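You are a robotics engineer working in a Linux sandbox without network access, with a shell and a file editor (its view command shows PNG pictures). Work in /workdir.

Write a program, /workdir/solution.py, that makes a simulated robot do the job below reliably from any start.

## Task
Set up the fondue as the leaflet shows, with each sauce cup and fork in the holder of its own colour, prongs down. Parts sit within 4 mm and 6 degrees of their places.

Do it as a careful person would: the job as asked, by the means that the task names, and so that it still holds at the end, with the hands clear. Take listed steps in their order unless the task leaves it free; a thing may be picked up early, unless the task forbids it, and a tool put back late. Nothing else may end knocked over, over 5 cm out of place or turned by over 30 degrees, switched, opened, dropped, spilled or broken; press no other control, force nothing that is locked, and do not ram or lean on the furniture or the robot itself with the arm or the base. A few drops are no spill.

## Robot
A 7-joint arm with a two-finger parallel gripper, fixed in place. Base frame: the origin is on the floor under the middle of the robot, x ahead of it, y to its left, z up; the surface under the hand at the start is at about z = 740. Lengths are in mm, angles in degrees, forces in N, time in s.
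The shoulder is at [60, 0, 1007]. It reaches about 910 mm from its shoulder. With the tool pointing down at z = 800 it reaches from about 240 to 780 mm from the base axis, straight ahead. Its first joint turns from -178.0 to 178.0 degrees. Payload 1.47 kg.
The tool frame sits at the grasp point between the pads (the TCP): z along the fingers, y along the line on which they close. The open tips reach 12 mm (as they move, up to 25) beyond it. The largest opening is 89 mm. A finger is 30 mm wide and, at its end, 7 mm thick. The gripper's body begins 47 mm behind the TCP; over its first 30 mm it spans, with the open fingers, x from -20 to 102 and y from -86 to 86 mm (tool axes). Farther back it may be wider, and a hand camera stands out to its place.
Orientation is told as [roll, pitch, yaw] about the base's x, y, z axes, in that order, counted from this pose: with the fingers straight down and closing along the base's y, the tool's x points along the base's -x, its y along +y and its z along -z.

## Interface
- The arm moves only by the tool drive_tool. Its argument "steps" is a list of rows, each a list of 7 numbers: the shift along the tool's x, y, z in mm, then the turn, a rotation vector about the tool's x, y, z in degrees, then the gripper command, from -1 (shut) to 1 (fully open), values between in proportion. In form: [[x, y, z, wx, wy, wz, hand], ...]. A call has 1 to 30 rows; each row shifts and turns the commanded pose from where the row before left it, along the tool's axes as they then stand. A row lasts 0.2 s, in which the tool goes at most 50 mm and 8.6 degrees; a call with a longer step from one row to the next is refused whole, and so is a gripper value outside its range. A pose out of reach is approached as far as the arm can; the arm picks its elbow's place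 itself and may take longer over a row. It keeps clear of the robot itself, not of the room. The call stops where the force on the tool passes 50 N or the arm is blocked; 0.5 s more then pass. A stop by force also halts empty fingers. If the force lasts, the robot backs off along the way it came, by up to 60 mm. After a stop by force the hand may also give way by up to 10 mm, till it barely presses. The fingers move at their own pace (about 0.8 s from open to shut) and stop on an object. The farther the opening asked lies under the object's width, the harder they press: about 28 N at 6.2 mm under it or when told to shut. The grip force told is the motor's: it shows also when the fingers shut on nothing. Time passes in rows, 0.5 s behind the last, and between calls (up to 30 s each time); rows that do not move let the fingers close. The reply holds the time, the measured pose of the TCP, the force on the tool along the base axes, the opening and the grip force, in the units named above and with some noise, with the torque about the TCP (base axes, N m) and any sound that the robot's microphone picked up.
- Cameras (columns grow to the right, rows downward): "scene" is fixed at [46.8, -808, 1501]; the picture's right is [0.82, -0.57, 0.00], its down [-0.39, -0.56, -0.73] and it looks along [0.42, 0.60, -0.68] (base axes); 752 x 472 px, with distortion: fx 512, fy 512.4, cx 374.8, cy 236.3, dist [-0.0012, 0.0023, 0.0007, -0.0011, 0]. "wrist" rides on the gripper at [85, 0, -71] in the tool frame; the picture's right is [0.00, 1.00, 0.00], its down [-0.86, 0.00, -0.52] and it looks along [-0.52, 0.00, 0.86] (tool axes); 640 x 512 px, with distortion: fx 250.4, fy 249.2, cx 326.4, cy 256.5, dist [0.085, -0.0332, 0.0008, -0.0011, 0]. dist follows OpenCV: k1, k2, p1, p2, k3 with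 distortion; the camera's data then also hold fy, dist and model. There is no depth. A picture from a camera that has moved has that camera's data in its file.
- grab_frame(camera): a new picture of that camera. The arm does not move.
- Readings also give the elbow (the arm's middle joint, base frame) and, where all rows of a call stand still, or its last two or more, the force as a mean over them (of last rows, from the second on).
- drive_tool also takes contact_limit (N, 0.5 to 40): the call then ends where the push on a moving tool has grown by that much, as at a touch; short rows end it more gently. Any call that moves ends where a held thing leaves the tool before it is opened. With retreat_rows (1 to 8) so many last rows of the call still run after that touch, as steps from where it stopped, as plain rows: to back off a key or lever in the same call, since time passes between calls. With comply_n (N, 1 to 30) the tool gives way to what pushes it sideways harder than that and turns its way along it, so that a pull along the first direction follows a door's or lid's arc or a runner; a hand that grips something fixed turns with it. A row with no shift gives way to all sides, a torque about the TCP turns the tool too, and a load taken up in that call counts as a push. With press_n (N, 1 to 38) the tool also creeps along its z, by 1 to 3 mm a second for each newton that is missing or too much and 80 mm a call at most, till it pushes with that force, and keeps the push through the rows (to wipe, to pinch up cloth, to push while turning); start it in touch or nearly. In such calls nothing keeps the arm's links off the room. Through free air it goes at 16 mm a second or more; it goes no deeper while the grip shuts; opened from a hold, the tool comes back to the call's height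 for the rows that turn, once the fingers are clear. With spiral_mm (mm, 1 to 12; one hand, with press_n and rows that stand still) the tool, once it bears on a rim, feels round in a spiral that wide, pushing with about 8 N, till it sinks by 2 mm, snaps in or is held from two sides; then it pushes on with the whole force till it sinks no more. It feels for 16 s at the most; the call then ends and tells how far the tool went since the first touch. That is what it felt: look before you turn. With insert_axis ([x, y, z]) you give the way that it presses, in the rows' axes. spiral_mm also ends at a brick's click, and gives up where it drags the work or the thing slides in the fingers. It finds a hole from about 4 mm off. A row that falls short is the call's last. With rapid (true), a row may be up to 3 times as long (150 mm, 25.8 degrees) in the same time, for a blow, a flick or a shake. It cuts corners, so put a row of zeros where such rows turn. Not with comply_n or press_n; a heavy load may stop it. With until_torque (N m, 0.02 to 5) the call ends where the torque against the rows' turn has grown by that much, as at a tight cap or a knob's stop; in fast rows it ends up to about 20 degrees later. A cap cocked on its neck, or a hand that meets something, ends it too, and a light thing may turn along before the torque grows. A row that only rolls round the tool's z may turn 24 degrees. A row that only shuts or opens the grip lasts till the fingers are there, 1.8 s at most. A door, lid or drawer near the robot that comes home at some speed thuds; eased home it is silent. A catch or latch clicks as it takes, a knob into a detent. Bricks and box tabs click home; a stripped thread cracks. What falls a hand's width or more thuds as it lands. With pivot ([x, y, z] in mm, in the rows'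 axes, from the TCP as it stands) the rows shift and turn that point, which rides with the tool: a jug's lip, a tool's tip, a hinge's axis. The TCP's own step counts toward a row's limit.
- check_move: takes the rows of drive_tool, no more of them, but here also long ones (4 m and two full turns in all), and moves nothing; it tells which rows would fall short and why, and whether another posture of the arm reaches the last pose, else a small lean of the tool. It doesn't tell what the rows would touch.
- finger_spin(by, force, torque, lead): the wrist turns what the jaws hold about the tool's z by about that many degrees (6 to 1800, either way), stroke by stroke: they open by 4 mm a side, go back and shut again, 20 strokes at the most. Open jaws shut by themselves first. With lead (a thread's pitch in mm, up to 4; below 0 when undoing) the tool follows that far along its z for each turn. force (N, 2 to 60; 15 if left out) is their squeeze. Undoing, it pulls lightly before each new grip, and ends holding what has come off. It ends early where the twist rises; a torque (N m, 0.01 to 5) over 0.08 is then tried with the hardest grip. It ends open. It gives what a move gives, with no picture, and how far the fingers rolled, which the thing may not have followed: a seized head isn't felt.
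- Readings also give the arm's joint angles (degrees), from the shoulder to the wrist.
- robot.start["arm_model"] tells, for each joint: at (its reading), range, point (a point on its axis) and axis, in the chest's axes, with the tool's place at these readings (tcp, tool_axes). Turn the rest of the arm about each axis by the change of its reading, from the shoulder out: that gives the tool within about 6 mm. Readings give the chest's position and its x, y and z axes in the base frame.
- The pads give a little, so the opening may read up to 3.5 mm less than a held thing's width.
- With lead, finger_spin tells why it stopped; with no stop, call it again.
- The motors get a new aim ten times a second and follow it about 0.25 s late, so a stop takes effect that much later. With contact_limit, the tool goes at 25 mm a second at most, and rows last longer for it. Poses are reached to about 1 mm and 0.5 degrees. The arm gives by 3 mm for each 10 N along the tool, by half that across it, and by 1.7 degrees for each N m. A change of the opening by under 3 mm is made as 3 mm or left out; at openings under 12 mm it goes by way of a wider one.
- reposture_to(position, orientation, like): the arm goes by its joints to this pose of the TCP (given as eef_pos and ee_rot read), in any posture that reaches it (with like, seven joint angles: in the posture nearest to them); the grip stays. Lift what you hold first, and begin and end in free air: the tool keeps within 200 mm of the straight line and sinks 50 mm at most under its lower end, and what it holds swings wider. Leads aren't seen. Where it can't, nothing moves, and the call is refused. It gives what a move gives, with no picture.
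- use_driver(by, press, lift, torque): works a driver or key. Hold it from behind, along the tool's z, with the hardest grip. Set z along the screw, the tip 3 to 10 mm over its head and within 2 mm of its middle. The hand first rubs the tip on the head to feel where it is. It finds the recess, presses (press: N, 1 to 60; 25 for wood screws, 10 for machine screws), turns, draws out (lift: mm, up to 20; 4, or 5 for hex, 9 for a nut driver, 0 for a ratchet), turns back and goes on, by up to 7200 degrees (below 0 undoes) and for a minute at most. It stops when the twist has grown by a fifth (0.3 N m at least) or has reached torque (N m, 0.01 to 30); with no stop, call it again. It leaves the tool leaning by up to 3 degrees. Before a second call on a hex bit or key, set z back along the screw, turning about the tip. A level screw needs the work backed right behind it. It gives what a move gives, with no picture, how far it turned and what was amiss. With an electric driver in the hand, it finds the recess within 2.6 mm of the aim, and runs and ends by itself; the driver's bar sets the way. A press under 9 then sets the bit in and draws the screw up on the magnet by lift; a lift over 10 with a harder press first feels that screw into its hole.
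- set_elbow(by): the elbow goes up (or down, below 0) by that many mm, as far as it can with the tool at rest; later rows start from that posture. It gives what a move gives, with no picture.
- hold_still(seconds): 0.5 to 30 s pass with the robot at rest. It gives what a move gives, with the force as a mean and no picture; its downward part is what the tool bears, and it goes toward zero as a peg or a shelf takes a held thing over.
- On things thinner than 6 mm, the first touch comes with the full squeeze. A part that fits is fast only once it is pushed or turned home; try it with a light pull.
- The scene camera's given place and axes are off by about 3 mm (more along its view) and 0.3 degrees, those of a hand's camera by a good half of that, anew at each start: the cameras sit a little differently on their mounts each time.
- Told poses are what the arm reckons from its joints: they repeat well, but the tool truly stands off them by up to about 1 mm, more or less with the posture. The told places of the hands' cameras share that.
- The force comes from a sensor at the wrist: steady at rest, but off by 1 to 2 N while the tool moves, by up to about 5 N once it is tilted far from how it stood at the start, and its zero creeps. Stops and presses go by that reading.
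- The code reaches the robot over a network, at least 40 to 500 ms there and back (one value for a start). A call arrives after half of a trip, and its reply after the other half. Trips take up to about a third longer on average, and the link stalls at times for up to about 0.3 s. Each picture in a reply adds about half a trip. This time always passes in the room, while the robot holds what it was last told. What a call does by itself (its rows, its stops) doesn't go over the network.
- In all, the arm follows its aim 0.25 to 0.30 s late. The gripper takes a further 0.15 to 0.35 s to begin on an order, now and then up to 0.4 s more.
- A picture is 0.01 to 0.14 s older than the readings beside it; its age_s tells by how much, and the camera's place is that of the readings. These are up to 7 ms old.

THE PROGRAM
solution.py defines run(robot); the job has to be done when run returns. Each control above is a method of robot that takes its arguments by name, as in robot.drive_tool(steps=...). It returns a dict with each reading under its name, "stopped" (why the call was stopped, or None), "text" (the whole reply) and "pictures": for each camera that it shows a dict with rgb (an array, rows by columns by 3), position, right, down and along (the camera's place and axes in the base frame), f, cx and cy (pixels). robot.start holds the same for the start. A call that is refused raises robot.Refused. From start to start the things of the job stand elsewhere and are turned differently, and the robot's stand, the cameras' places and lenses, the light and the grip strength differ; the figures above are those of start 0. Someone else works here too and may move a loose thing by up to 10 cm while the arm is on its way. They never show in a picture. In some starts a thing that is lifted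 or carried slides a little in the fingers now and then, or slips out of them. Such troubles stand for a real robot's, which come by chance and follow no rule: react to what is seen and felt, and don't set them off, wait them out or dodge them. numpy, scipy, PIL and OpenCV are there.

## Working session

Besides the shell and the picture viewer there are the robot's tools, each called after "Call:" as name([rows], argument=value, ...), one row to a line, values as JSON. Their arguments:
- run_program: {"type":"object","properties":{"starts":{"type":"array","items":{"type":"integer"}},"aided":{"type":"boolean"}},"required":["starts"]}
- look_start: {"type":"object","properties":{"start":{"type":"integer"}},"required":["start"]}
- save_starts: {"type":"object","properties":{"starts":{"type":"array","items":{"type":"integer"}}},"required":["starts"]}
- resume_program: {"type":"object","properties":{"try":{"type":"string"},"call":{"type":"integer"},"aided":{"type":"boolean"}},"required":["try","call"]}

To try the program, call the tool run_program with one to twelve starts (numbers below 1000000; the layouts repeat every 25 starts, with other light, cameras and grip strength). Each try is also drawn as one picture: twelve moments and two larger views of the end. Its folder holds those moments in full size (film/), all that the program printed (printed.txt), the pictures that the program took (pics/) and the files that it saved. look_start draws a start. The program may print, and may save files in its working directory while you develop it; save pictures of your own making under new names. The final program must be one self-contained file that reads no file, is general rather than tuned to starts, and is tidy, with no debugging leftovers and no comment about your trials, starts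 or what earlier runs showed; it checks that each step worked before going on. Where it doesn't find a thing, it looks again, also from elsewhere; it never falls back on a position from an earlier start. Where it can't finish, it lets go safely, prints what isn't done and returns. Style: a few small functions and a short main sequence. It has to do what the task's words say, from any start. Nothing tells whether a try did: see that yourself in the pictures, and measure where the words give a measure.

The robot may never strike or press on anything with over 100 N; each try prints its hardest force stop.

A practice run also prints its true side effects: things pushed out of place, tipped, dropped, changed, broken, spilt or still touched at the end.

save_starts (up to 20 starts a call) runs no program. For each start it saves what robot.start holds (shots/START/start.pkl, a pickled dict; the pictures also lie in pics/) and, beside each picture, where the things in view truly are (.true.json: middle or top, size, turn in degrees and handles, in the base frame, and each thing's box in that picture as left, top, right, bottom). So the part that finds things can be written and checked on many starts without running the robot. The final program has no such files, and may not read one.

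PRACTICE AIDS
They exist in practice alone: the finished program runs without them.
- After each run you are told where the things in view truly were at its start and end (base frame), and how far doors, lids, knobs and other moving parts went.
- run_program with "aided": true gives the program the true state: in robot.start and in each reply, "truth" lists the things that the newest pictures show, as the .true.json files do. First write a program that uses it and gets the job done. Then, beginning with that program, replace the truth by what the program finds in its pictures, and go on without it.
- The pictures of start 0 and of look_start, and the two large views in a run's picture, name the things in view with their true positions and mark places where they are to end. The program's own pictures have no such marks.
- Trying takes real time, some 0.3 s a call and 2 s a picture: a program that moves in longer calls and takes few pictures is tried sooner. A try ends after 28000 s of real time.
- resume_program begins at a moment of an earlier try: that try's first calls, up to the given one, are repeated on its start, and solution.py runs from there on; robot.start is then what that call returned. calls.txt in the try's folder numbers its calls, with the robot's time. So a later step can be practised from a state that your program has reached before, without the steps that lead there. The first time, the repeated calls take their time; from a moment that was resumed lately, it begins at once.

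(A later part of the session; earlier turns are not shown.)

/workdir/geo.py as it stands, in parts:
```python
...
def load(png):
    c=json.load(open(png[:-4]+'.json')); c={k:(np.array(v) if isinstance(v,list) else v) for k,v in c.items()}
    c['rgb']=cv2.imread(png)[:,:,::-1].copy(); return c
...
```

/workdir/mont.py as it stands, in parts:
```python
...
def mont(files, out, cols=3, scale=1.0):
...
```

```bash
cd /workdir && cat dev.py t1.py t2.py exp_common.py body_survey.py
```

```text
import glob, json, pickle, time, sys, os
for f in ('a_base','b_shapes','c_arm','d_vision'): exec(compile(open(f'/workdir/src/{f}.py').read(),f,'exec'))
from geo import load
from mont import mont
np.set_printoptions(precision=2,suppress=True,linewidth=200)
def log(*a): pass
def truth(n): return json.load(open(f'/workdir/shots/{n%25}/pics/000_scene.true.json'))['things']
def optics_for(d):
    o=Optics.__new__(Optics); o.place=np.eye(4); o.place[:3,3]=85,0,-71; o.place[:3,:3]=np.array([[0,1,0],[-.8571,0,-.5152],[-.5152,0,.8571]]).T
    o.error,o.balance=np.eye(4),np.ones(3); return o
def overlay(view,items,crop=None,sc=2,gain=1.3,mask=False):
    im=np.clip(255*(view.lens['rgb'][:,:,::-1]/255*gain)**0.8,0,255).astype(np.uint8)
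    if mask: im[cv2.Canny((view.free<4999).astype(np.uint8)*255,50,100)>0]=(0,0,255)
    o=np.zeros(2); size=(640*sc,512*sc)
    if crop is not None: o=view.pixels(np.array(crop[0],float))[0]-crop[1]; size=(2*crop[1]*sc,)*2
    im=cv2.warpAffine(im,np.array([[sc,0,-sc*o[0]],[0,sc,-sc*o[1]]]),tuple(map(int,size)),flags=cv2.INTER_CUBIC)
    for shape,pose in items:
        P=put(pose,shape.outline((inv(pose)@view.pose())[:3,3])[0]); P=P[view.spots(P)[1]]
        for q in view.pixels(P)[0]: cv2.circle(im,tuple(np.round((q-o)*sc*16).astype(int).tolist()),20,(255,255,0),-1,cv2.LINE_AA,4)
    return im
from dev import *
LYING=shift(z=762)@turn(y=-90)
def job(d):
    n=int(d.split('start')[1]); T=truth(n); o=optics_for(d); out=[]
    V=[View(load(f),o,88.8) for f in sorted(glob.glob(d+'/pics/*wrist.png'))[1:]]
    t0=time.time(); slab=slab_shape(); S,q=search(slab,V[:1],shift(z=740),V[0].told[:2,3],400)
    g=np.median(V[0].image[V[0].spots(put(S,circle(18,88,count=60)))[0]],0); o.balance=g.mean()/g; V[0].maps={}
    S,a=fit(slab,[V[0],*V[3:6]],S,(*FLAT,1.5,1.5,2.5,.2,.2,.2),reaches=(6,4,3,2,2,1.5))
    out.append(f'{n} slab {q:.2f} {a:.2f} {S[:2,3]-T[0]["centre"][:2]} {bearing(S[:3,0])-T[0]["yaw"]-90:.1f} {o.error[:3,3]} {rotvec(o.error)}')
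    hid=put(S,slab.bulk); items=[(slab,S)]; line=''
    up=shift(z=740)
    for name,shape,rest in [('leaflet',leaflet_shape(),up),('fondue pot',pot_shape(),up),('guard',guard_shape(),up),('ring',ring_shape(),up),('burner cup',burner_shape(),up),('tin',tin_shape(),up),('crown',crown_shape(),up)]+[(c+' sauce',cup_shape(c),up) for c in HOLDERS]+[(c+' fondue',fork_shape(c),LYING) for c in HOLDERS]+[('leg',leg_shape(),shift(z=746))]*3+[('bowl',bowl_shape(),up)]:
        for v in V: v.hide(hid)
        P,q=search(shape,V,rest,S[:2,3],750); items.append((shape,P))
        c=put(P,(shape.bulk.min(0)+shape.bulk.max(0))/2)
        e=[np.hypot(*(c[:2]-t['centre'][:2])) for t in T if name in t['name']]
        for v in V: v.hide(np.r_[hid,put(P,shape.bulk)])
        q2=search(shape,V,rest,S[:2,3],750)[1] if len(sys.argv)>1 else 0
        line+=f' {name[:8]} {q:.2f}/{q2:.2f} e{min(e) if e else -1:.1f};'
        hid=np.r_[hid,put(P,shape.bulk)]
    out.append(line+f' t={time.time()-t0:.0f}')
    for v in V: v.free=v.hand
    mont([overlay(V[i],items,sc=1.5,mask=True) for i in (0,2,6,7)],f'v/s{n}.png',2)
    return '\n'.join(out)
if __name__=='__main__':
    from multiprocessing import Pool
    cv2.setNumThreads(0)
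    for r in Pool(2).imap(job,sorted(glob.glob('runs/008_start*'))[:int(os.environ.get('N',12))]): print(r,flush=True)
from dev import *
exec(open('exp_common.py').read())
o=optics_for(0); m=np.load('m0.npy'); o.error=shift(*m[:3])@turn(*m[3:]); print(m)
def pics(r): return sorted(glob.glob(f'runs/{r}/pics/*wrist.png'))
A=pics('009_start0')[1:]; B=pics('010_start0'); C=pics('011_start0'); D=pics('013_start0')[1:]
print(len(A),len(B),len(C),[f[-13:-10] for f in C])
L=[(burner_shape(),A[2],57.6,G(5,58,180)),(tin_shape(),A[8],43.5,G(19,44,180)),(crown_shape(),A[15],53.6,G(4,52,180)),(cup_shape('yellow'),A[21],55.2,G(18,55,180)),
 (leg_shape(),B[-10],12,G(66,12,180)),(ring_shape(),C[-18],10.4,G(3,9,90,y=51.5)),(pot_shape(),C[-11],6.7,G(44,4,180,y=59)),(guard_shape(),C[-5],55.2,G(22,55,200,pitch=15)),(fork_shape('blue'),D[2],11.5,G(155,12,0,x=-9,pitch=75))]
out=[]
for sh,f,w,g in L:
    v=View(load(f),o,w); P=v.tool@inv(g); Q,a=fit(sh,[v],P,(3,.7,3,1.5,4,1),v.tool); d=inv(v.tool)@Q@g
    print(f,round(a,2),d[:3,3],rotvec(d)); out.append(overlay(v,[(sh,Q)],(put(Q,sh.bulk.mean(0)),105 if w>11 else 160),3 if w>11 else 2,mask=True))
mont(out,'v/a.png',3)

def ext(w): return 12+np.sqrt(55**2-(35.465-(88.9-w)/2)**2)-42.04
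class X:
    def __init__(s,robot):
        s.r=robot; s.a=Arm(robot)
    def go(s,T):
        a=s.a; q=a.chain.posture(T)
        angles = Rotation.from_matrix(T[:3, :3] @ DOWN[:3, :3]).as_euler("xyz", degrees=True)
        a.read(s.r.reposture_to(position=T[:3,3].tolist(),orientation=angles.tolist(),like=q.tolist())); a.aim=T
    def pic(s,tag='',cam='wrist'):
        r=s.r.grab_frame(camera=cam); log('pic',tag,[(t['name'],t['centre'],t['yaw'],t['tilt']) for t in r.get('truth',[]) if tag and tag in t['name']])
    def pick(s,name,P,grip,w,op,H=920):
        a=s.a; log('PICK',name); T=P@grip; up=shift(z=H-T[2,3])@T
        s.go(up); a.set_opening(op); s.pic(name); a.slide(shift(z=25)@T); a.slide(T,10); a.set_opening(0); a.slide(shift(z=25)@T,10); a.slide(up); s.pic(name)
    def place(s,name,P,grip,op,depth,H=920,spi=3.5,over=3):
        a=s.a; log('PLACE',name); T=P@grip; up=shift(z=H-T[2,3])@T
        s.go(up); s.pic(name); a.slide(shift(z=depth+8)@T); s.pic(name); log('target',T[:3,3])
        ok=a.slide(shift(z=-over)@T,3,contact_limit=5); log('off',a.pose[:3,3]-T[:3,3]); s.pic(name)
        if a.pose[2,3]-T[2,3]>spi:
            a.follow([a.aim]*3,press_n=10,spiral_mm=3); log('spiral',a.pose[:3,3]-T[:3,3]); a.aim=a.pose; s.pic(name)
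        a.set_opening(op); a.slide(up); s.pic(name)
def G(tip,w,yaw,y=0,x=0,pitch=0): return turn(z=yaw)@shift(x,y,tip)@turn(y=pitch)@shift(z=ext(w))@DOWN
EYE=np.array([85,0,-71.]); SIGHT=np.array([-.5152,0,.8571])
def eye_at(p,yaw,pitch):
    return shift(*p)@turn(z=yaw)@turn(y=pitch)@DOWN@shift(*-EYE)
def run(robot):
    a=Arm(robot)
    sc=robot.start['pictures']['scene']; c=sc['position']+sc['along']*(TABLE-sc['position'][2])/sc['along'][2]
    az=bearing(c)
    def go(T):
        while (q:=a.chain.posture(T)) is None: T=shift(*polar(-20,bearing(T[:3,3])))@T
        angles = Rotation.from_matrix(T[:3, :3] @ DOWN[:3, :3]).as_euler("xyz", degrees=True)
        a.read(robot.reposture_to(position=T[:3,3].tolist(),orientation=angles.tolist(),like=q.tolist())); a.aim=T
        log('err',T[:3,3]-a.pose[:3,3],rotvec(T@inv(a.pose)),q-a.joints)
        robot.grab_frame(camera='wrist')
    a.slide(shift(z=max(0,1060-a.pose[2,3]))@a.aim)
    go(eye_at([*polar(560,az),1140],az+180,18))
    t=robot.start['truth'][0]; S=shift(*t['centre'][:2],TABLE)@turn(z=t['yaw']+90)
    for u,v,z,yaw,pitch in ((20,-260,370,250,15),(70,-350,370,170,15),(10,70,270,270,15),(70,0,270,180,15),(10,-70,270,90,15),(40,200,370,110,15),(80,330,370,200,15)):
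        go(S@eye_at([u,v,z],yaw,pitch))
```

View /workdir/start0/pics/000_scene.png

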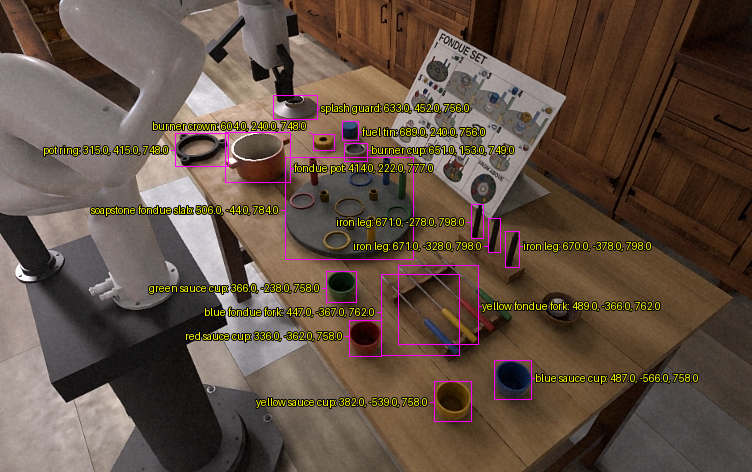

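```bash
cd /workdir && ls runs runs/008_start101 runs/008_start101/pics; cat geo.py mont.py cal.py; python3 -c "
import json
for t in json.load(open('shots/0/pics/000_scene.true.json'))['things']: print(t)"
```

```text
runs:
002_start1
004_start0
005_start0
006_start0
007_start104
007_start108
008_start101
008_start103
008_start105
008_start106
008_start110
008_start111
008_start114
008_start117
008_start118
008_start119
008_start121
008_start123
009_start0
010_start0
011_start0
012_start0
013_start0

runs/008_start101:
calls.txt
film
film.png
log.txt
pics
printed.txt
solution.py

runs/008_start101/pics:
000_scene.json
000_scene.png
000_wrist.json
000_wrist.png
003_wrist.json
003_wrist.png
006_wrist.json
006_wrist.png
008_wrist.json
008_wrist.png
011_wrist.json
011_wrist.png
013_wrist.json
013_wrist.png
016_wrist.json
016_wrist.png
018_wrist.json
018_wrist.png
020_wrist.json
020_wrist.png
import json, numpy as np, cv2
def load(png):
    c=json.load(open(png[:-4]+'.json')); c={k:(np.array(v) if isinstance(v,list) else v) for k,v in c.items()}
    c['rgb']=cv2.imread(png)[:,:,::-1].copy(); return c
def K(c): return np.array([[c['f'],0,c['cx']],[0,c.get('fy',c['f']),c['cy']],[0,0,1.]])
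def ray(c,uv):
    n=cv2.undistortPoints(np.array(uv,float).reshape(-1,1,2),K(c),np.array(c['dist'],float)).reshape(-1,2)
    return n[:,:1]*c['right']+n[:,1:]*c['down']+c['along']
def onz(c,uv,z):
    r=ray(c,uv); return c['position']+r*((z-c['position'][2])/r[:,2])[:,None]
def proj(c,P):
    P=np.asarray(P,float); d=P-c['position']
    zc=d@c['along']; x=d@c['right']/zc; y=d@c['down']/zc
    k1,k2,p1,p2,k3=c['dist']; r2=x*x+y*y; g=1+r2*(k1+r2*(k2+r2*k3))
    return np.stack([c['f']*(x*g+2*p1*x*y+p2*(r2+2*x*x))+c['cx'],c['fy']*(y*g+p1*(r2+2*y*y)+2*p2*x*y)+c['cy']],-1)
def tri(pairs):
    A=np.zeros((3,3));b=np.zeros(3)
    for c,uv in pairs:
        r=ray(c,uv)[0]; r/=np.linalg.norm(r); M=np.eye(3)-np.outer(r,r); A+=M; b+=M@c['position']
    return np.linalg.solve(A,b)
def ortho(c,centre,yaw,half,res,z=None):
    a=np.radians(yaw); u=np.array([np.cos(a),np.sin(a),0]); v=np.array([-np.sin(a),np.cos(a),0])
    g=np.arange(half,-half-1e-6,-res); U,V=np.meshgrid(g,g,indexing='ij')
    m=proj(c,np.array(centre,float)+U[...,None]*u+V[...,None]*v).astype(np.float32)
    return cv2.remap(c['rgb'][:,:,::-1],m[...,0],m[...,1],cv2.INTER_CUBIC)
import sys, cv2, numpy as np
def mont(files, out, cols=3, scale=1.0):
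    ims=[cv2.imread(f) if isinstance(f,str) else f for f in files]
    ims=[cv2.resize(i,None,fx=scale,fy=scale,interpolation=cv2.INTER_AREA if scale<1 else cv2.INTER_CUBIC) for i in ims]
    h=max(i.shape[0] for i in ims); w=max(i.shape[1] for i in ims)
    rows=(len(ims)+cols-1)//cols
    M=np.zeros((rows*h,cols*w,3),np.uint8)
    for k,i in enumerate(ims):
        M[k//cols*h:k//cols*h+i.shape[0],k%cols*w:k%cols*w+i.shape[1]]=i
    cv2.imwrite(out,M)
if __name__=='__main__':
    mont(sys.argv[4:],sys.argv[1],int(sys.argv[2]),float(sys.argv[3]))
from dev import *
from scipy.optimize import least_squares
exec(open('exp_common.py').read())
o=optics_for(0); m=np.load('m0.npy'); o.error=shift(*m[:3])@turn(*m[3:])
def pics(r): return sorted(glob.glob(f'runs/{r}/pics/*wrist.png'))
A=pics('009_start0')[1:]; B=pics('010_start0'); C=pics('011_start0'); D=pics('013_start0')[1:]
TV=[View(load(f),o,88.8) for f in pics('006_start0')[1:]+pics('004_start0')[1:]]
class Pt:
    def __init__(s,P,T): s.P,s.T=P,T
    def outline(s,eye): return s.P,s.T
def ring_(z,r,kind='top',at=(0,0),n=48):
    def f(eye,eye0):
        P=circle(z,r,at,n); out=unit(P-[*at,z]); T=np.cross([0,0,1],out)
        c=(unit(eye0-np.r_[at,z])[:2]@out[:,:2].T); D=np.hypot(*(eye0[:2]-at))
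        k={'top':c>-9,'out':(out[:,:2]@(eye0[:2]-at))>0.3*D+10,'in':(out[:,:2]@(eye0[:2]-at))<-5}[kind]
        return P[k],T[k]
    return f
def wall_(z0,r0,z1,r1,at=(0,0),n=8):
    def f(eye,eye0):
        if np.hypot(*(eye0[:2]-at))<max(z0*0+60,0): return np.zeros((0,3)),np.zeros((0,3))
        k=(r1-r0)/(z1-z0); z=np.tile(np.linspace(z0,z1,n),2); r=r0+k*(z-z0); s=np.repeat([-1,1],n)
        a=np.arctan2(eye[1]-at[1],eye[0]-at[0])+s*np.arccos(np.clip((r+k*(eye[2]-z))/np.hypot(*(eye[:2]-at)),-.98,.98))
        return np.c_[at[0]+r*np.cos(a),at[1]+r*np.sin(a),z],np.c_[k*np.cos(a),k*np.sin(a),1+0*a]
    return f
def line_(a,b,n=8):
    def f(eye,eye0):
        a_,b_=np.array(a,float),np.array(b,float); return np.linspace(a_,b_,n+2)[1:-1],np.tile(unit(b_-a_),(n,1))
    return f
def calib(model,p,P0,hand,g,fixed=(),near=300,hs=(1,.5,.7,1,1,.5),ts=(3,3,.01,.01,.01,1),reaches=(8,5,4,3,2,2),half=110,sc=2.2,h0=np.zeros(6),mid=10):
    tv=[v for v in TV if gap(v.pose(),P0)<near and v.spots(put(P0,[[0,0,10]]))[1][0] and np.abs(v.pixels(P0[:3,3])[0]-[320,220]).max()<170]
    hv=[View(load(f),o,w) for f,w in hand]; keys=[k for k in p if k not in fixed]; n=len(keys)
    x0=np.r_[[p[k] for k in keys],np.zeros(12)]; x=x0.copy(); x[n+6:]=h0
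    def poses(x):
        N=lambda y:shift(*y[:3])@turn(*y[3:])
        return [shift(*P0[:3,3])@N(x[n:n+6])@shift(*-P0[:3,3])@P0]*len(tv)+[v.tool@N(x[n+6:])@inv(g) for v in hv]
    V=tv+hv; E0=[(inv(P)@v.pose())[:3,3] for v,P in zip(V,poses(x))]
    def pts(x,v,P,e0):
        L=[f((inv(P)@v.pose())[:3,3],e0) for f in model({**p,**dict(zip(keys,x))},p)]
        return np.vstack([l[0] for l in L]),np.vstack([l[1] for l in L])
    for reach in reaches:
        M=[]
        for v,P,e0 in zip(V,poses(x),E0):
            a,t=pts(x,v,P,e0); seen=v.spots(put(P,a))[1]; M.append((seen,*v.match(Pt(a,t),P,reach if v in hv else min(reach,3))[1:]))
        def res(x):
            r=[((v.pixels(put(P,pts(x,v,P,e0)[0][s]))[0]-e)*nn).sum(1)*w for v,P,e0,(s,e,nn,w) in zip(V,poses(x),E0,M)]
            return np.concatenate(r+[np.repeat((x-x0)/np.r_[np.full(n,8),ts,hs]*0.15,30)])
        try: x=least_squares(res,x,loss='cauchy',f_scale=0.2*reach,max_nfev=8).x
        except ValueError as e: print('skip',e)
    print(len(tv),{k:round(float(v),2) for k,v in zip(keys,x)},'table',x[n:n+6],'hand',x[n+6:])
    out=[]
    for i in (0,len(tv)-1,len(tv),len(V)-1):
        P=poses(x)[i]; h=half if i>=len(tv) else half/2
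        out.append(overlay(V[i],[(Pt(*pts(x,V[i],P,E0[i])),P)],(put(P,[0,0,mid]),h),480/(2*h)))
    return out
if __name__=='__main__':
  out=[]
  out+=calib(lambda p,_:[ring_(p['zo'],p['ro']),ring_(p['zi'],p['ri']),ring_(p['zf'],p['rf'],'out')],dict(zo=17,ro=29,zi=16.5,ri=22.8,zf=1,rf=28.5),shift(651,153,740),[(f,57.6) for f in A[1:4]],G(5,58,180),half=80)
  out+=calib(lambda p,_:[ring_(p['zo'],p['ro']),ring_(p['zi'],p['ri']),ring_(p['zf'],p['rf'],'out'),wall_(5,p['rw'],28,p['rw'])],dict(zo=31,ro=22,zi=32.3,ri=19,zf=.5,rf=22,rw=22),shift(689,240,740),[(f,43.5) for f in A[7:10]],G(19,44,180),half=80,mid=18)
  out+=calib(lambda p,_:[ring_(p['zo'],p['ro']),ring_(p['zi'],p['ri']),ring_(p['zf'],p['rf'],'out'),ring_(p['zc'],p['rc'],'out')],dict(zo=17.3,ro=25,zi=17.3,ri=10.55,zf=.5,rf=26.6,zc=13.5,rc=26.6),shift(604,240,740),[(f,53.6) for f in A[14:17]],G(4,52,180),half=80)
  out+=calib(lambda p,_:[ring_(p['zo'],p['ro']),ring_(p['zi'],p['ri']),ring_(p['zf'],p['rf'],'out'),wall_(14,p['r0'],30,p['r1'])],dict(zo=35.6,ro=27.9,zi=35.6,ri=24.7,zf=1,rf=21,r0=25,r1=27.5),shift(382,-539,740),[(f,55.2) for f in A[20:23]],G(18,55,180),half=80,mid=20)
  mont(out,'v/a.png',4)
{'name': 'soapstone fondue slab', 'centre': [506.0, -44.0, 784.0], 'size': [290.0, 290.0, 88.0], 'yaw': -91.0, 'tilt': 0, 'foot_top_z': [740.0, 828.0], 'box': [285, 157, 413, 259]}
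{'name': 'burner cup', 'centre': [651.0, 153.0, 749.0], 'size': [58.0, 58.0, 18.0], 'yaw': 85.0, 'tilt': 0, 'foot_top_z': [740.0, 758.0], 'box': [344, 143, 367, 161]}
{'name': 'fuel tin', 'centre': [689.0, 240.0, 756.0], 'size': [44.0, 44.0, 32.0], 'yaw': -118.0, 'tilt': 0, 'foot_top_z': [740.0, 772.0], 'box': [342, 121, 358, 140]}
{'name': 'burner crown', 'centre': [604.0, 240.0, 748.0], 'size': [53.0, 53.0, 17.0], 'yaw': 52.0, 'tilt': 0, 'foot_top_z': [740.0, 757.0], 'box': [313, 134, 334, 150]}
{'name': 'iron leg', 'centre': [671.0, -278.0, 798.0], 'size': [12.0, 12.0, 105.0], 'yaw': -91.0, 'tilt': 0, 'foot_top_z': [746.0, 851.0], 'box': [471, 204, 483, 238]}
{'name': 'iron leg', 'centre': [671.0, -328.0, 798.0], 'size': [12.0, 12.0, 105.0], 'yaw': -91.0, 'tilt': 0, 'foot_top_z': [746.0, 851.0], 'box': [488, 218, 500, 252]}
{'name': 'iron leg', 'centre': [670.0, -378.0, 798.0], 'size': [12.0, 12.0, 105.0], 'yaw': -91.0, 'tilt': 0, 'foot_top_z': [746.0, 851.0], 'box': [505, 231, 519, 267]}
{'name': 'pot ring', 'centre': [315.0, 415.0, 748.0], 'size': [134.0, 131.0, 16.0], 'yaw': 12.0, 'tilt': 0, 'foot_top_z': [740.0, 756.0], 'box': [175, 133, 228, 166]}
{'name': 'fondue pot', 'centre': [414.0, 222.0, 777.0], 'size': [172.0, 124.0, 74.0], 'yaw': 9.0, 'tilt': 0, 'foot_top_z': [740.0, 814.0], 'box': [225, 132, 290, 182]}
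{'name': 'splash guard', 'centre': [633.0, 452.0, 756.0], 'size': [126.0, 126.0, 32.0], 'yaw': -34.0, 'tilt': 0, 'foot_top_z': [740.0, 772.0], 'box': [273, 95, 317, 119]}
{'name': 'green sauce cup', 'centre': [366.0, -238.0, 758.0], 'size': [54.0, 54.0, 36.0], 'yaw': -87.0, 'tilt': 0, 'foot_top_z': [740.0, 776.0], 'box': [326, 271, 356, 302]}
{'name': 'red sauce cup', 'centre': [336.0, -362.0, 758.0], 'size': [54.0, 54.0, 36.0], 'yaw': 55.0, 'tilt': 0, 'foot_top_z': [740.0, 776.0], 'box': [349, 320, 381, 356]}
{'name': 'blue sauce cup', 'centre': [487.0, -566.0, 758.0], 'size': [54.0, 54.0, 36.0], 'yaw': 166.0, 'tilt': 0, 'foot_top_z': [740.0, 776.0], 'box': [494, 360, 531, 399]}
{'name': 'yellow sauce cup', 'centre': [382.0, -539.0, 758.0], 'size': [54.0, 54.0, 36.0], 'yaw': 25.0, 'tilt': 0, 'foot_top_z': [740.0, 776.0], 'box': [434, 381, 471, 421]}
{'name': 'blue fondue fork', 'centre': [447.0, -367.0, 762.0], 'size': [12.0, 12.0, 220.0], 'yaw': 1.0, 'tilt': 90, 'foot_top_z': [755.0, 769.0], 'box': [381, 274, 459, 355]}
{'name': 'yellow fondue fork', 'centre': [489.0, -366.0, 762.0], 'size': [12.0, 12.0, 220.0], 'yaw': 1.0, 'tilt': 90, 'foot_top_z': [755.0, 769.0], 'box': [398, 265, 478, 344]}
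```

```bash
cd /workdir && cat cal2.py; ls runs/009_start0/pics runs/010_start0/pics runs/011_start0/pics runs/013_start0/pics | grep -v json | tr '\n' ' '; export OMP_NUM_THREADS=1; python3 - <<'E'
from mont import mont
import glob
C=sorted(glob.glob('runs/011_start0/pics/*wrist.png'))
print(len(C))
mont(C[-20:],'v/a.png',5,0.5)
E
```

```text
from cal import *
out=[]
out+=calib(lambda p,_:[ring_(p['zo'],p['ro']),ring_(p['zi'],p['ri']),ring_(p['zf'],p['rf'],'out'),wall_(14,p['r0'],30,p['r1'])],dict(zo=35.6,ro=27.9,zi=35.6,ri=24.7,zf=1,rf=21,r0=25,r1=27.5),shift(382,-539,740),[(f,55.2) for f in A[20:23]],G(18,55,180),half=80,mid=20)
def ringm(p,_):
    L=[ring_(p['zo'],p['ro']),ring_(p['zo'],p['ri']),ring_(p['zf'],p['rf'],'out'),ring_(p['zg'],p['rg'],'in')]
    for at in SOCKETS: L+=[ring_(p['ze'],p['ei'],at=at,n=16),ring_(p['ze'],p['eo'],at=at,n=16)]
    return L
out+=calib(ringm,dict(zo=16,ro=55.7,ri=47.2,zf=0,rf=55.7,zg=0,rg=47.2,ze=16,ei=6.5,eo=11.4),shift(317,405.5,740)@turn(z=102),[(f,10.4) for f in C[-19:-16]],G(3,9,90,y=51.5),half=190,hs=(1,1,1,3,2,1),h0=[0,0,0,1.5,0,0],reaches=(12,8,5,4,3,2,2))
def potm(p,_):
    L=[ring_(p['zo'],p['ro']),ring_(p['zo'],p['ri']),ring_(p['zf'],p['rf'],'out')]
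    for s in (-1,1):
        c=[(66*s,-p['w'],p['zh']),(p['l']*s,-p['w'],p['zh']),(p['l']*s,p['w'],p['zh']),(66*s,p['w'],p['zh'])]; L+=[line_(c[i],c[i+1]) for i in range(3)]
    return L
out+=calib(potm,dict(zo=74,ro=61.9,ri=57.7,zf=6,rf=56.4,w=15.4,l=85.6,zh=63),shift(414,222,740)@turn(z=9),[(f,6.7) for f in C[-12:-9]],G(44,4,180,y=59),half=250,hs=(1,1,1,3,2,1),h0=[0,0,0,2,0,0],reaches=(16,12,8,5,4,3,2,2),near=400,mid=60)
out+=calib(lambda p,_:[ring_(p['zo'],p['ro']),ring_(p['zi'],p['ri'])],dict(zo=6.5,ro=64,zi=31.7,ri=25),shift(633,452,740),[(f,55.2) for f in C[-5:-2]],G(22,55,200,pitch=15),half=140)
mont(out,'v/a.png',4)
runs/009_start0/pics: 000_scene.png 000_wrist.png 004_wrist.png 011_wrist.png 014_wrist.png 016_wrist.png 018_wrist.png 022_wrist.png 026_wrist.png 033_wrist.png 036_wrist.png 038_wrist.png 040_wrist.png 043_wrist.png 046_wrist.png 050_wrist.png 057_wrist.png 060_wrist.png 062_wrist.png 065_wrist.png 068_wrist.png 072_wrist.png 079_wrist.png 082_wrist.png 084_wrist.png 087_wrist.png 090_wrist.png 093_wrist.png  runs/010_start0/pics: 094_wrist.png 098_wrist.png 105_wrist.png 107_wrist.png 110_wrist.png 112_wrist.png 115_wrist.png 119_wrist.png 126_wrist.png 128_wrist.png 130_wrist.png 132_wrist.png 136_wrist.png 140_wrist.png 146_wrist.png 149_wrist.png 151_wrist.png 153_wrist.png 156_wrist.png 160_wrist.png 167_wrist.png 169_wrist.png 171_wrist.png 173_wrist.png 177_wrist.png 180_wrist.png 187_wrist.png 189_wrist.png 191_wrist.png 193_wrist.png 197_wrist.png  runs/011_start0/pics: 198_wrist.png 201_wrist.png 208_wrist.png 210_wrist.png 212_wrist.png 214_wrist.png 218_wrist.png 221_wrist.png 228_wrist.png 230_wrist.png 232_wrist.png 234_wrist.png 237_wrist.png 241_wrist.png 247_wrist.png 249_wrist.png 251_wrist.png 254_wrist.png 257_wrist.png 260_wrist.png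 263_wrist.png 269_wrist.png 272_wrist.png 274_wrist.png 276_wrist.png 279_wrist.png 282_wrist.png 289_wrist.png 291_wrist.png 293_wrist.png 295_wrist.png 298_wrist.png 299_scene.png  runs/013_start0/pics: 000_scene.png 000_wrist.png 004_wrist.png 011_wrist.png 015_wrist.png 016_scene.png 018_wrist.png 022_wrist.png 025_wrist.png 029_wrist.png 033_wrist.png 036_wrist.png 040_wrist.png 043_wrist.png 047_wrist.png 050_wrist.png 054_wrist.png 059_wrist.png 060_scene.png 32
```

View /workdir/v/a.png

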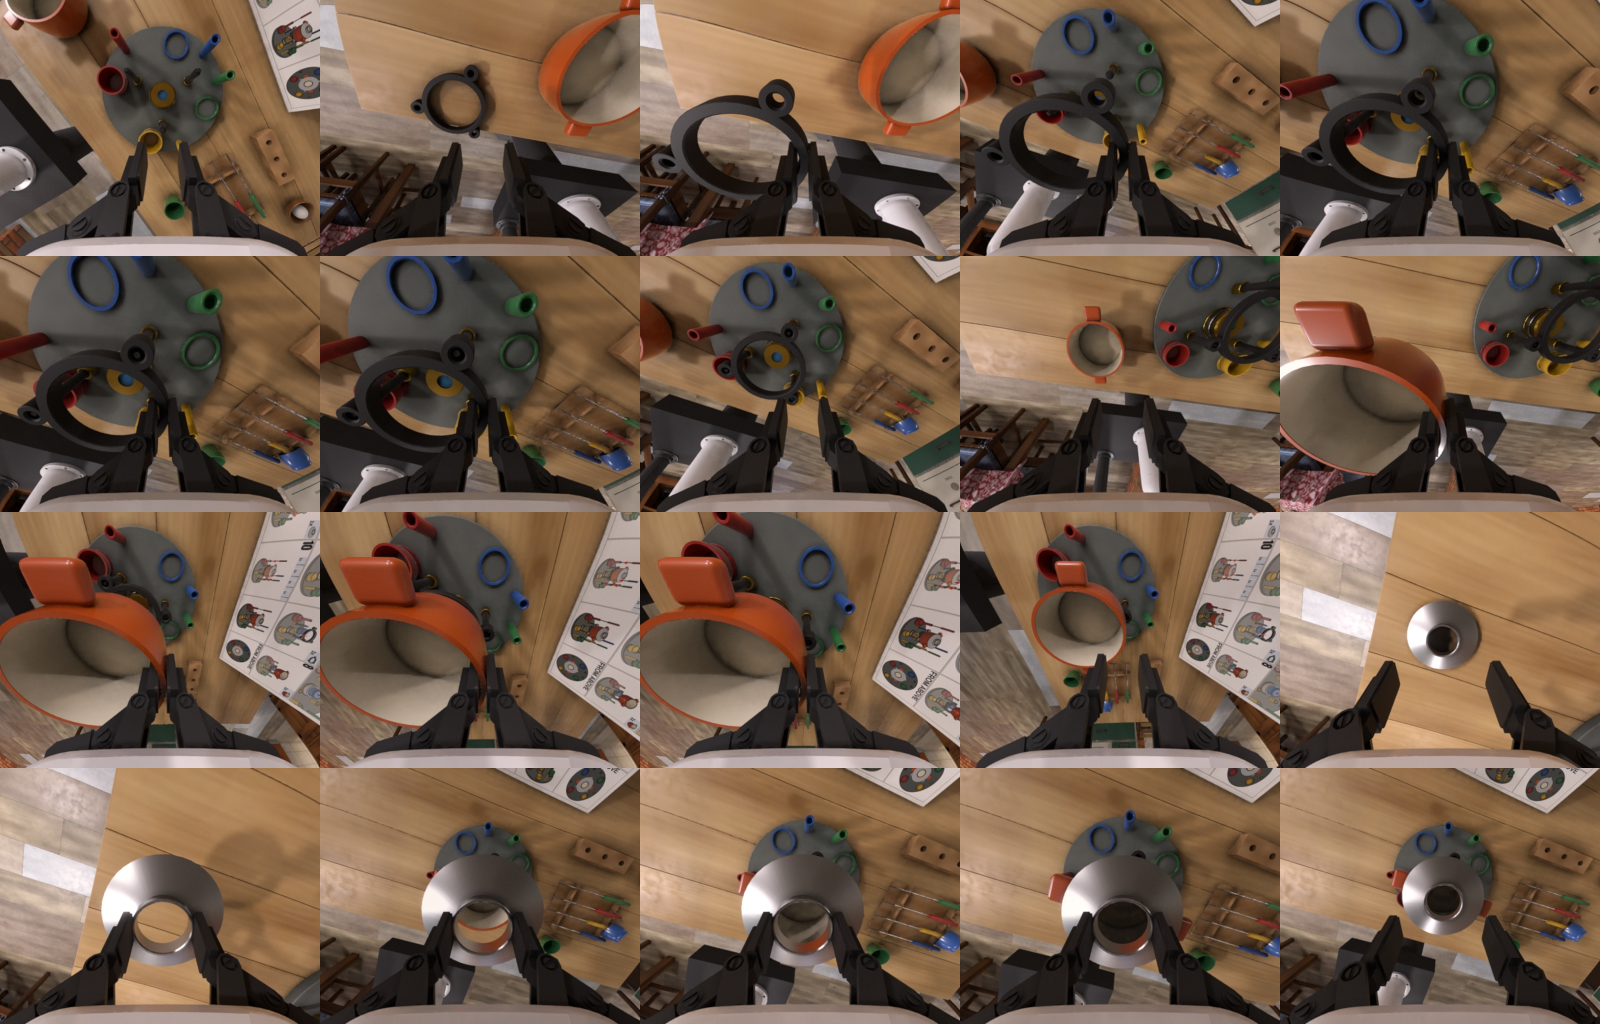

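```bash
cd /workdir && export OMP_NUM_THREADS=1; sed -i 's/C\[-19:-16\]/C[-18:-15]/; s/C\[-12:-9\]/C[-11:-8]/' cal2.py && sed -i "s/shift(382,-539,740),\[(f,55.2) for f in A\[20:23\]\],G(18,55,180),half=80,mid=20)/shift(382,-539,740),[(f,55.2) for f in A[20:23]],G(18,55,180),half=80,mid=20,fixed=('zo','zi','ro','ri'))/" cal2.py && python3 cal2.py
```

```text
0 {'zf': 4.68, 'rf': 24.0, 'r0': 28.06, 'r1': 27.14} table [-0. -0. -0. -0.  0.  0.] hand [ 0.62  0.11 -1.29  0.16 -0.14 -0.  ]
4 {'zo': 15.66, 'ro': 55.74, 'ri': 47.12, 'zf': 1.41, 'rf': 55.87, 'zg': 0.79, 'rg': 47.22, 'ze': 15.04, 'ei': 5.06, 'eo': 11.47} table [-0.63 -1.06  0.   -0.    0.    0.35] hand [-0.12  2.24  1.45  2.6   1.37  0.23]
6 {'zo': 73.94, 'ro': 61.92, 'ri': 57.69, 'zf': 11.04, 'rf': 59.93, 'w': 15.3, 'l': 84.91, 'zh': 63.93} table [-0.33 -0.06 -0.    0.   -0.   -0.25] hand [ 2.43  1.4  -2.35 -0.91 -0.19 -1.86]
5 {'zo': 6.69, 'ro': 64.06, 'zi': 31.13, 'ri': 24.94} table [-1.01 -0.19 -0.   -0.   -0.   -0.  ] hand [-0.63  0.06 -0.72  0.06 -0.02  0.01]
```

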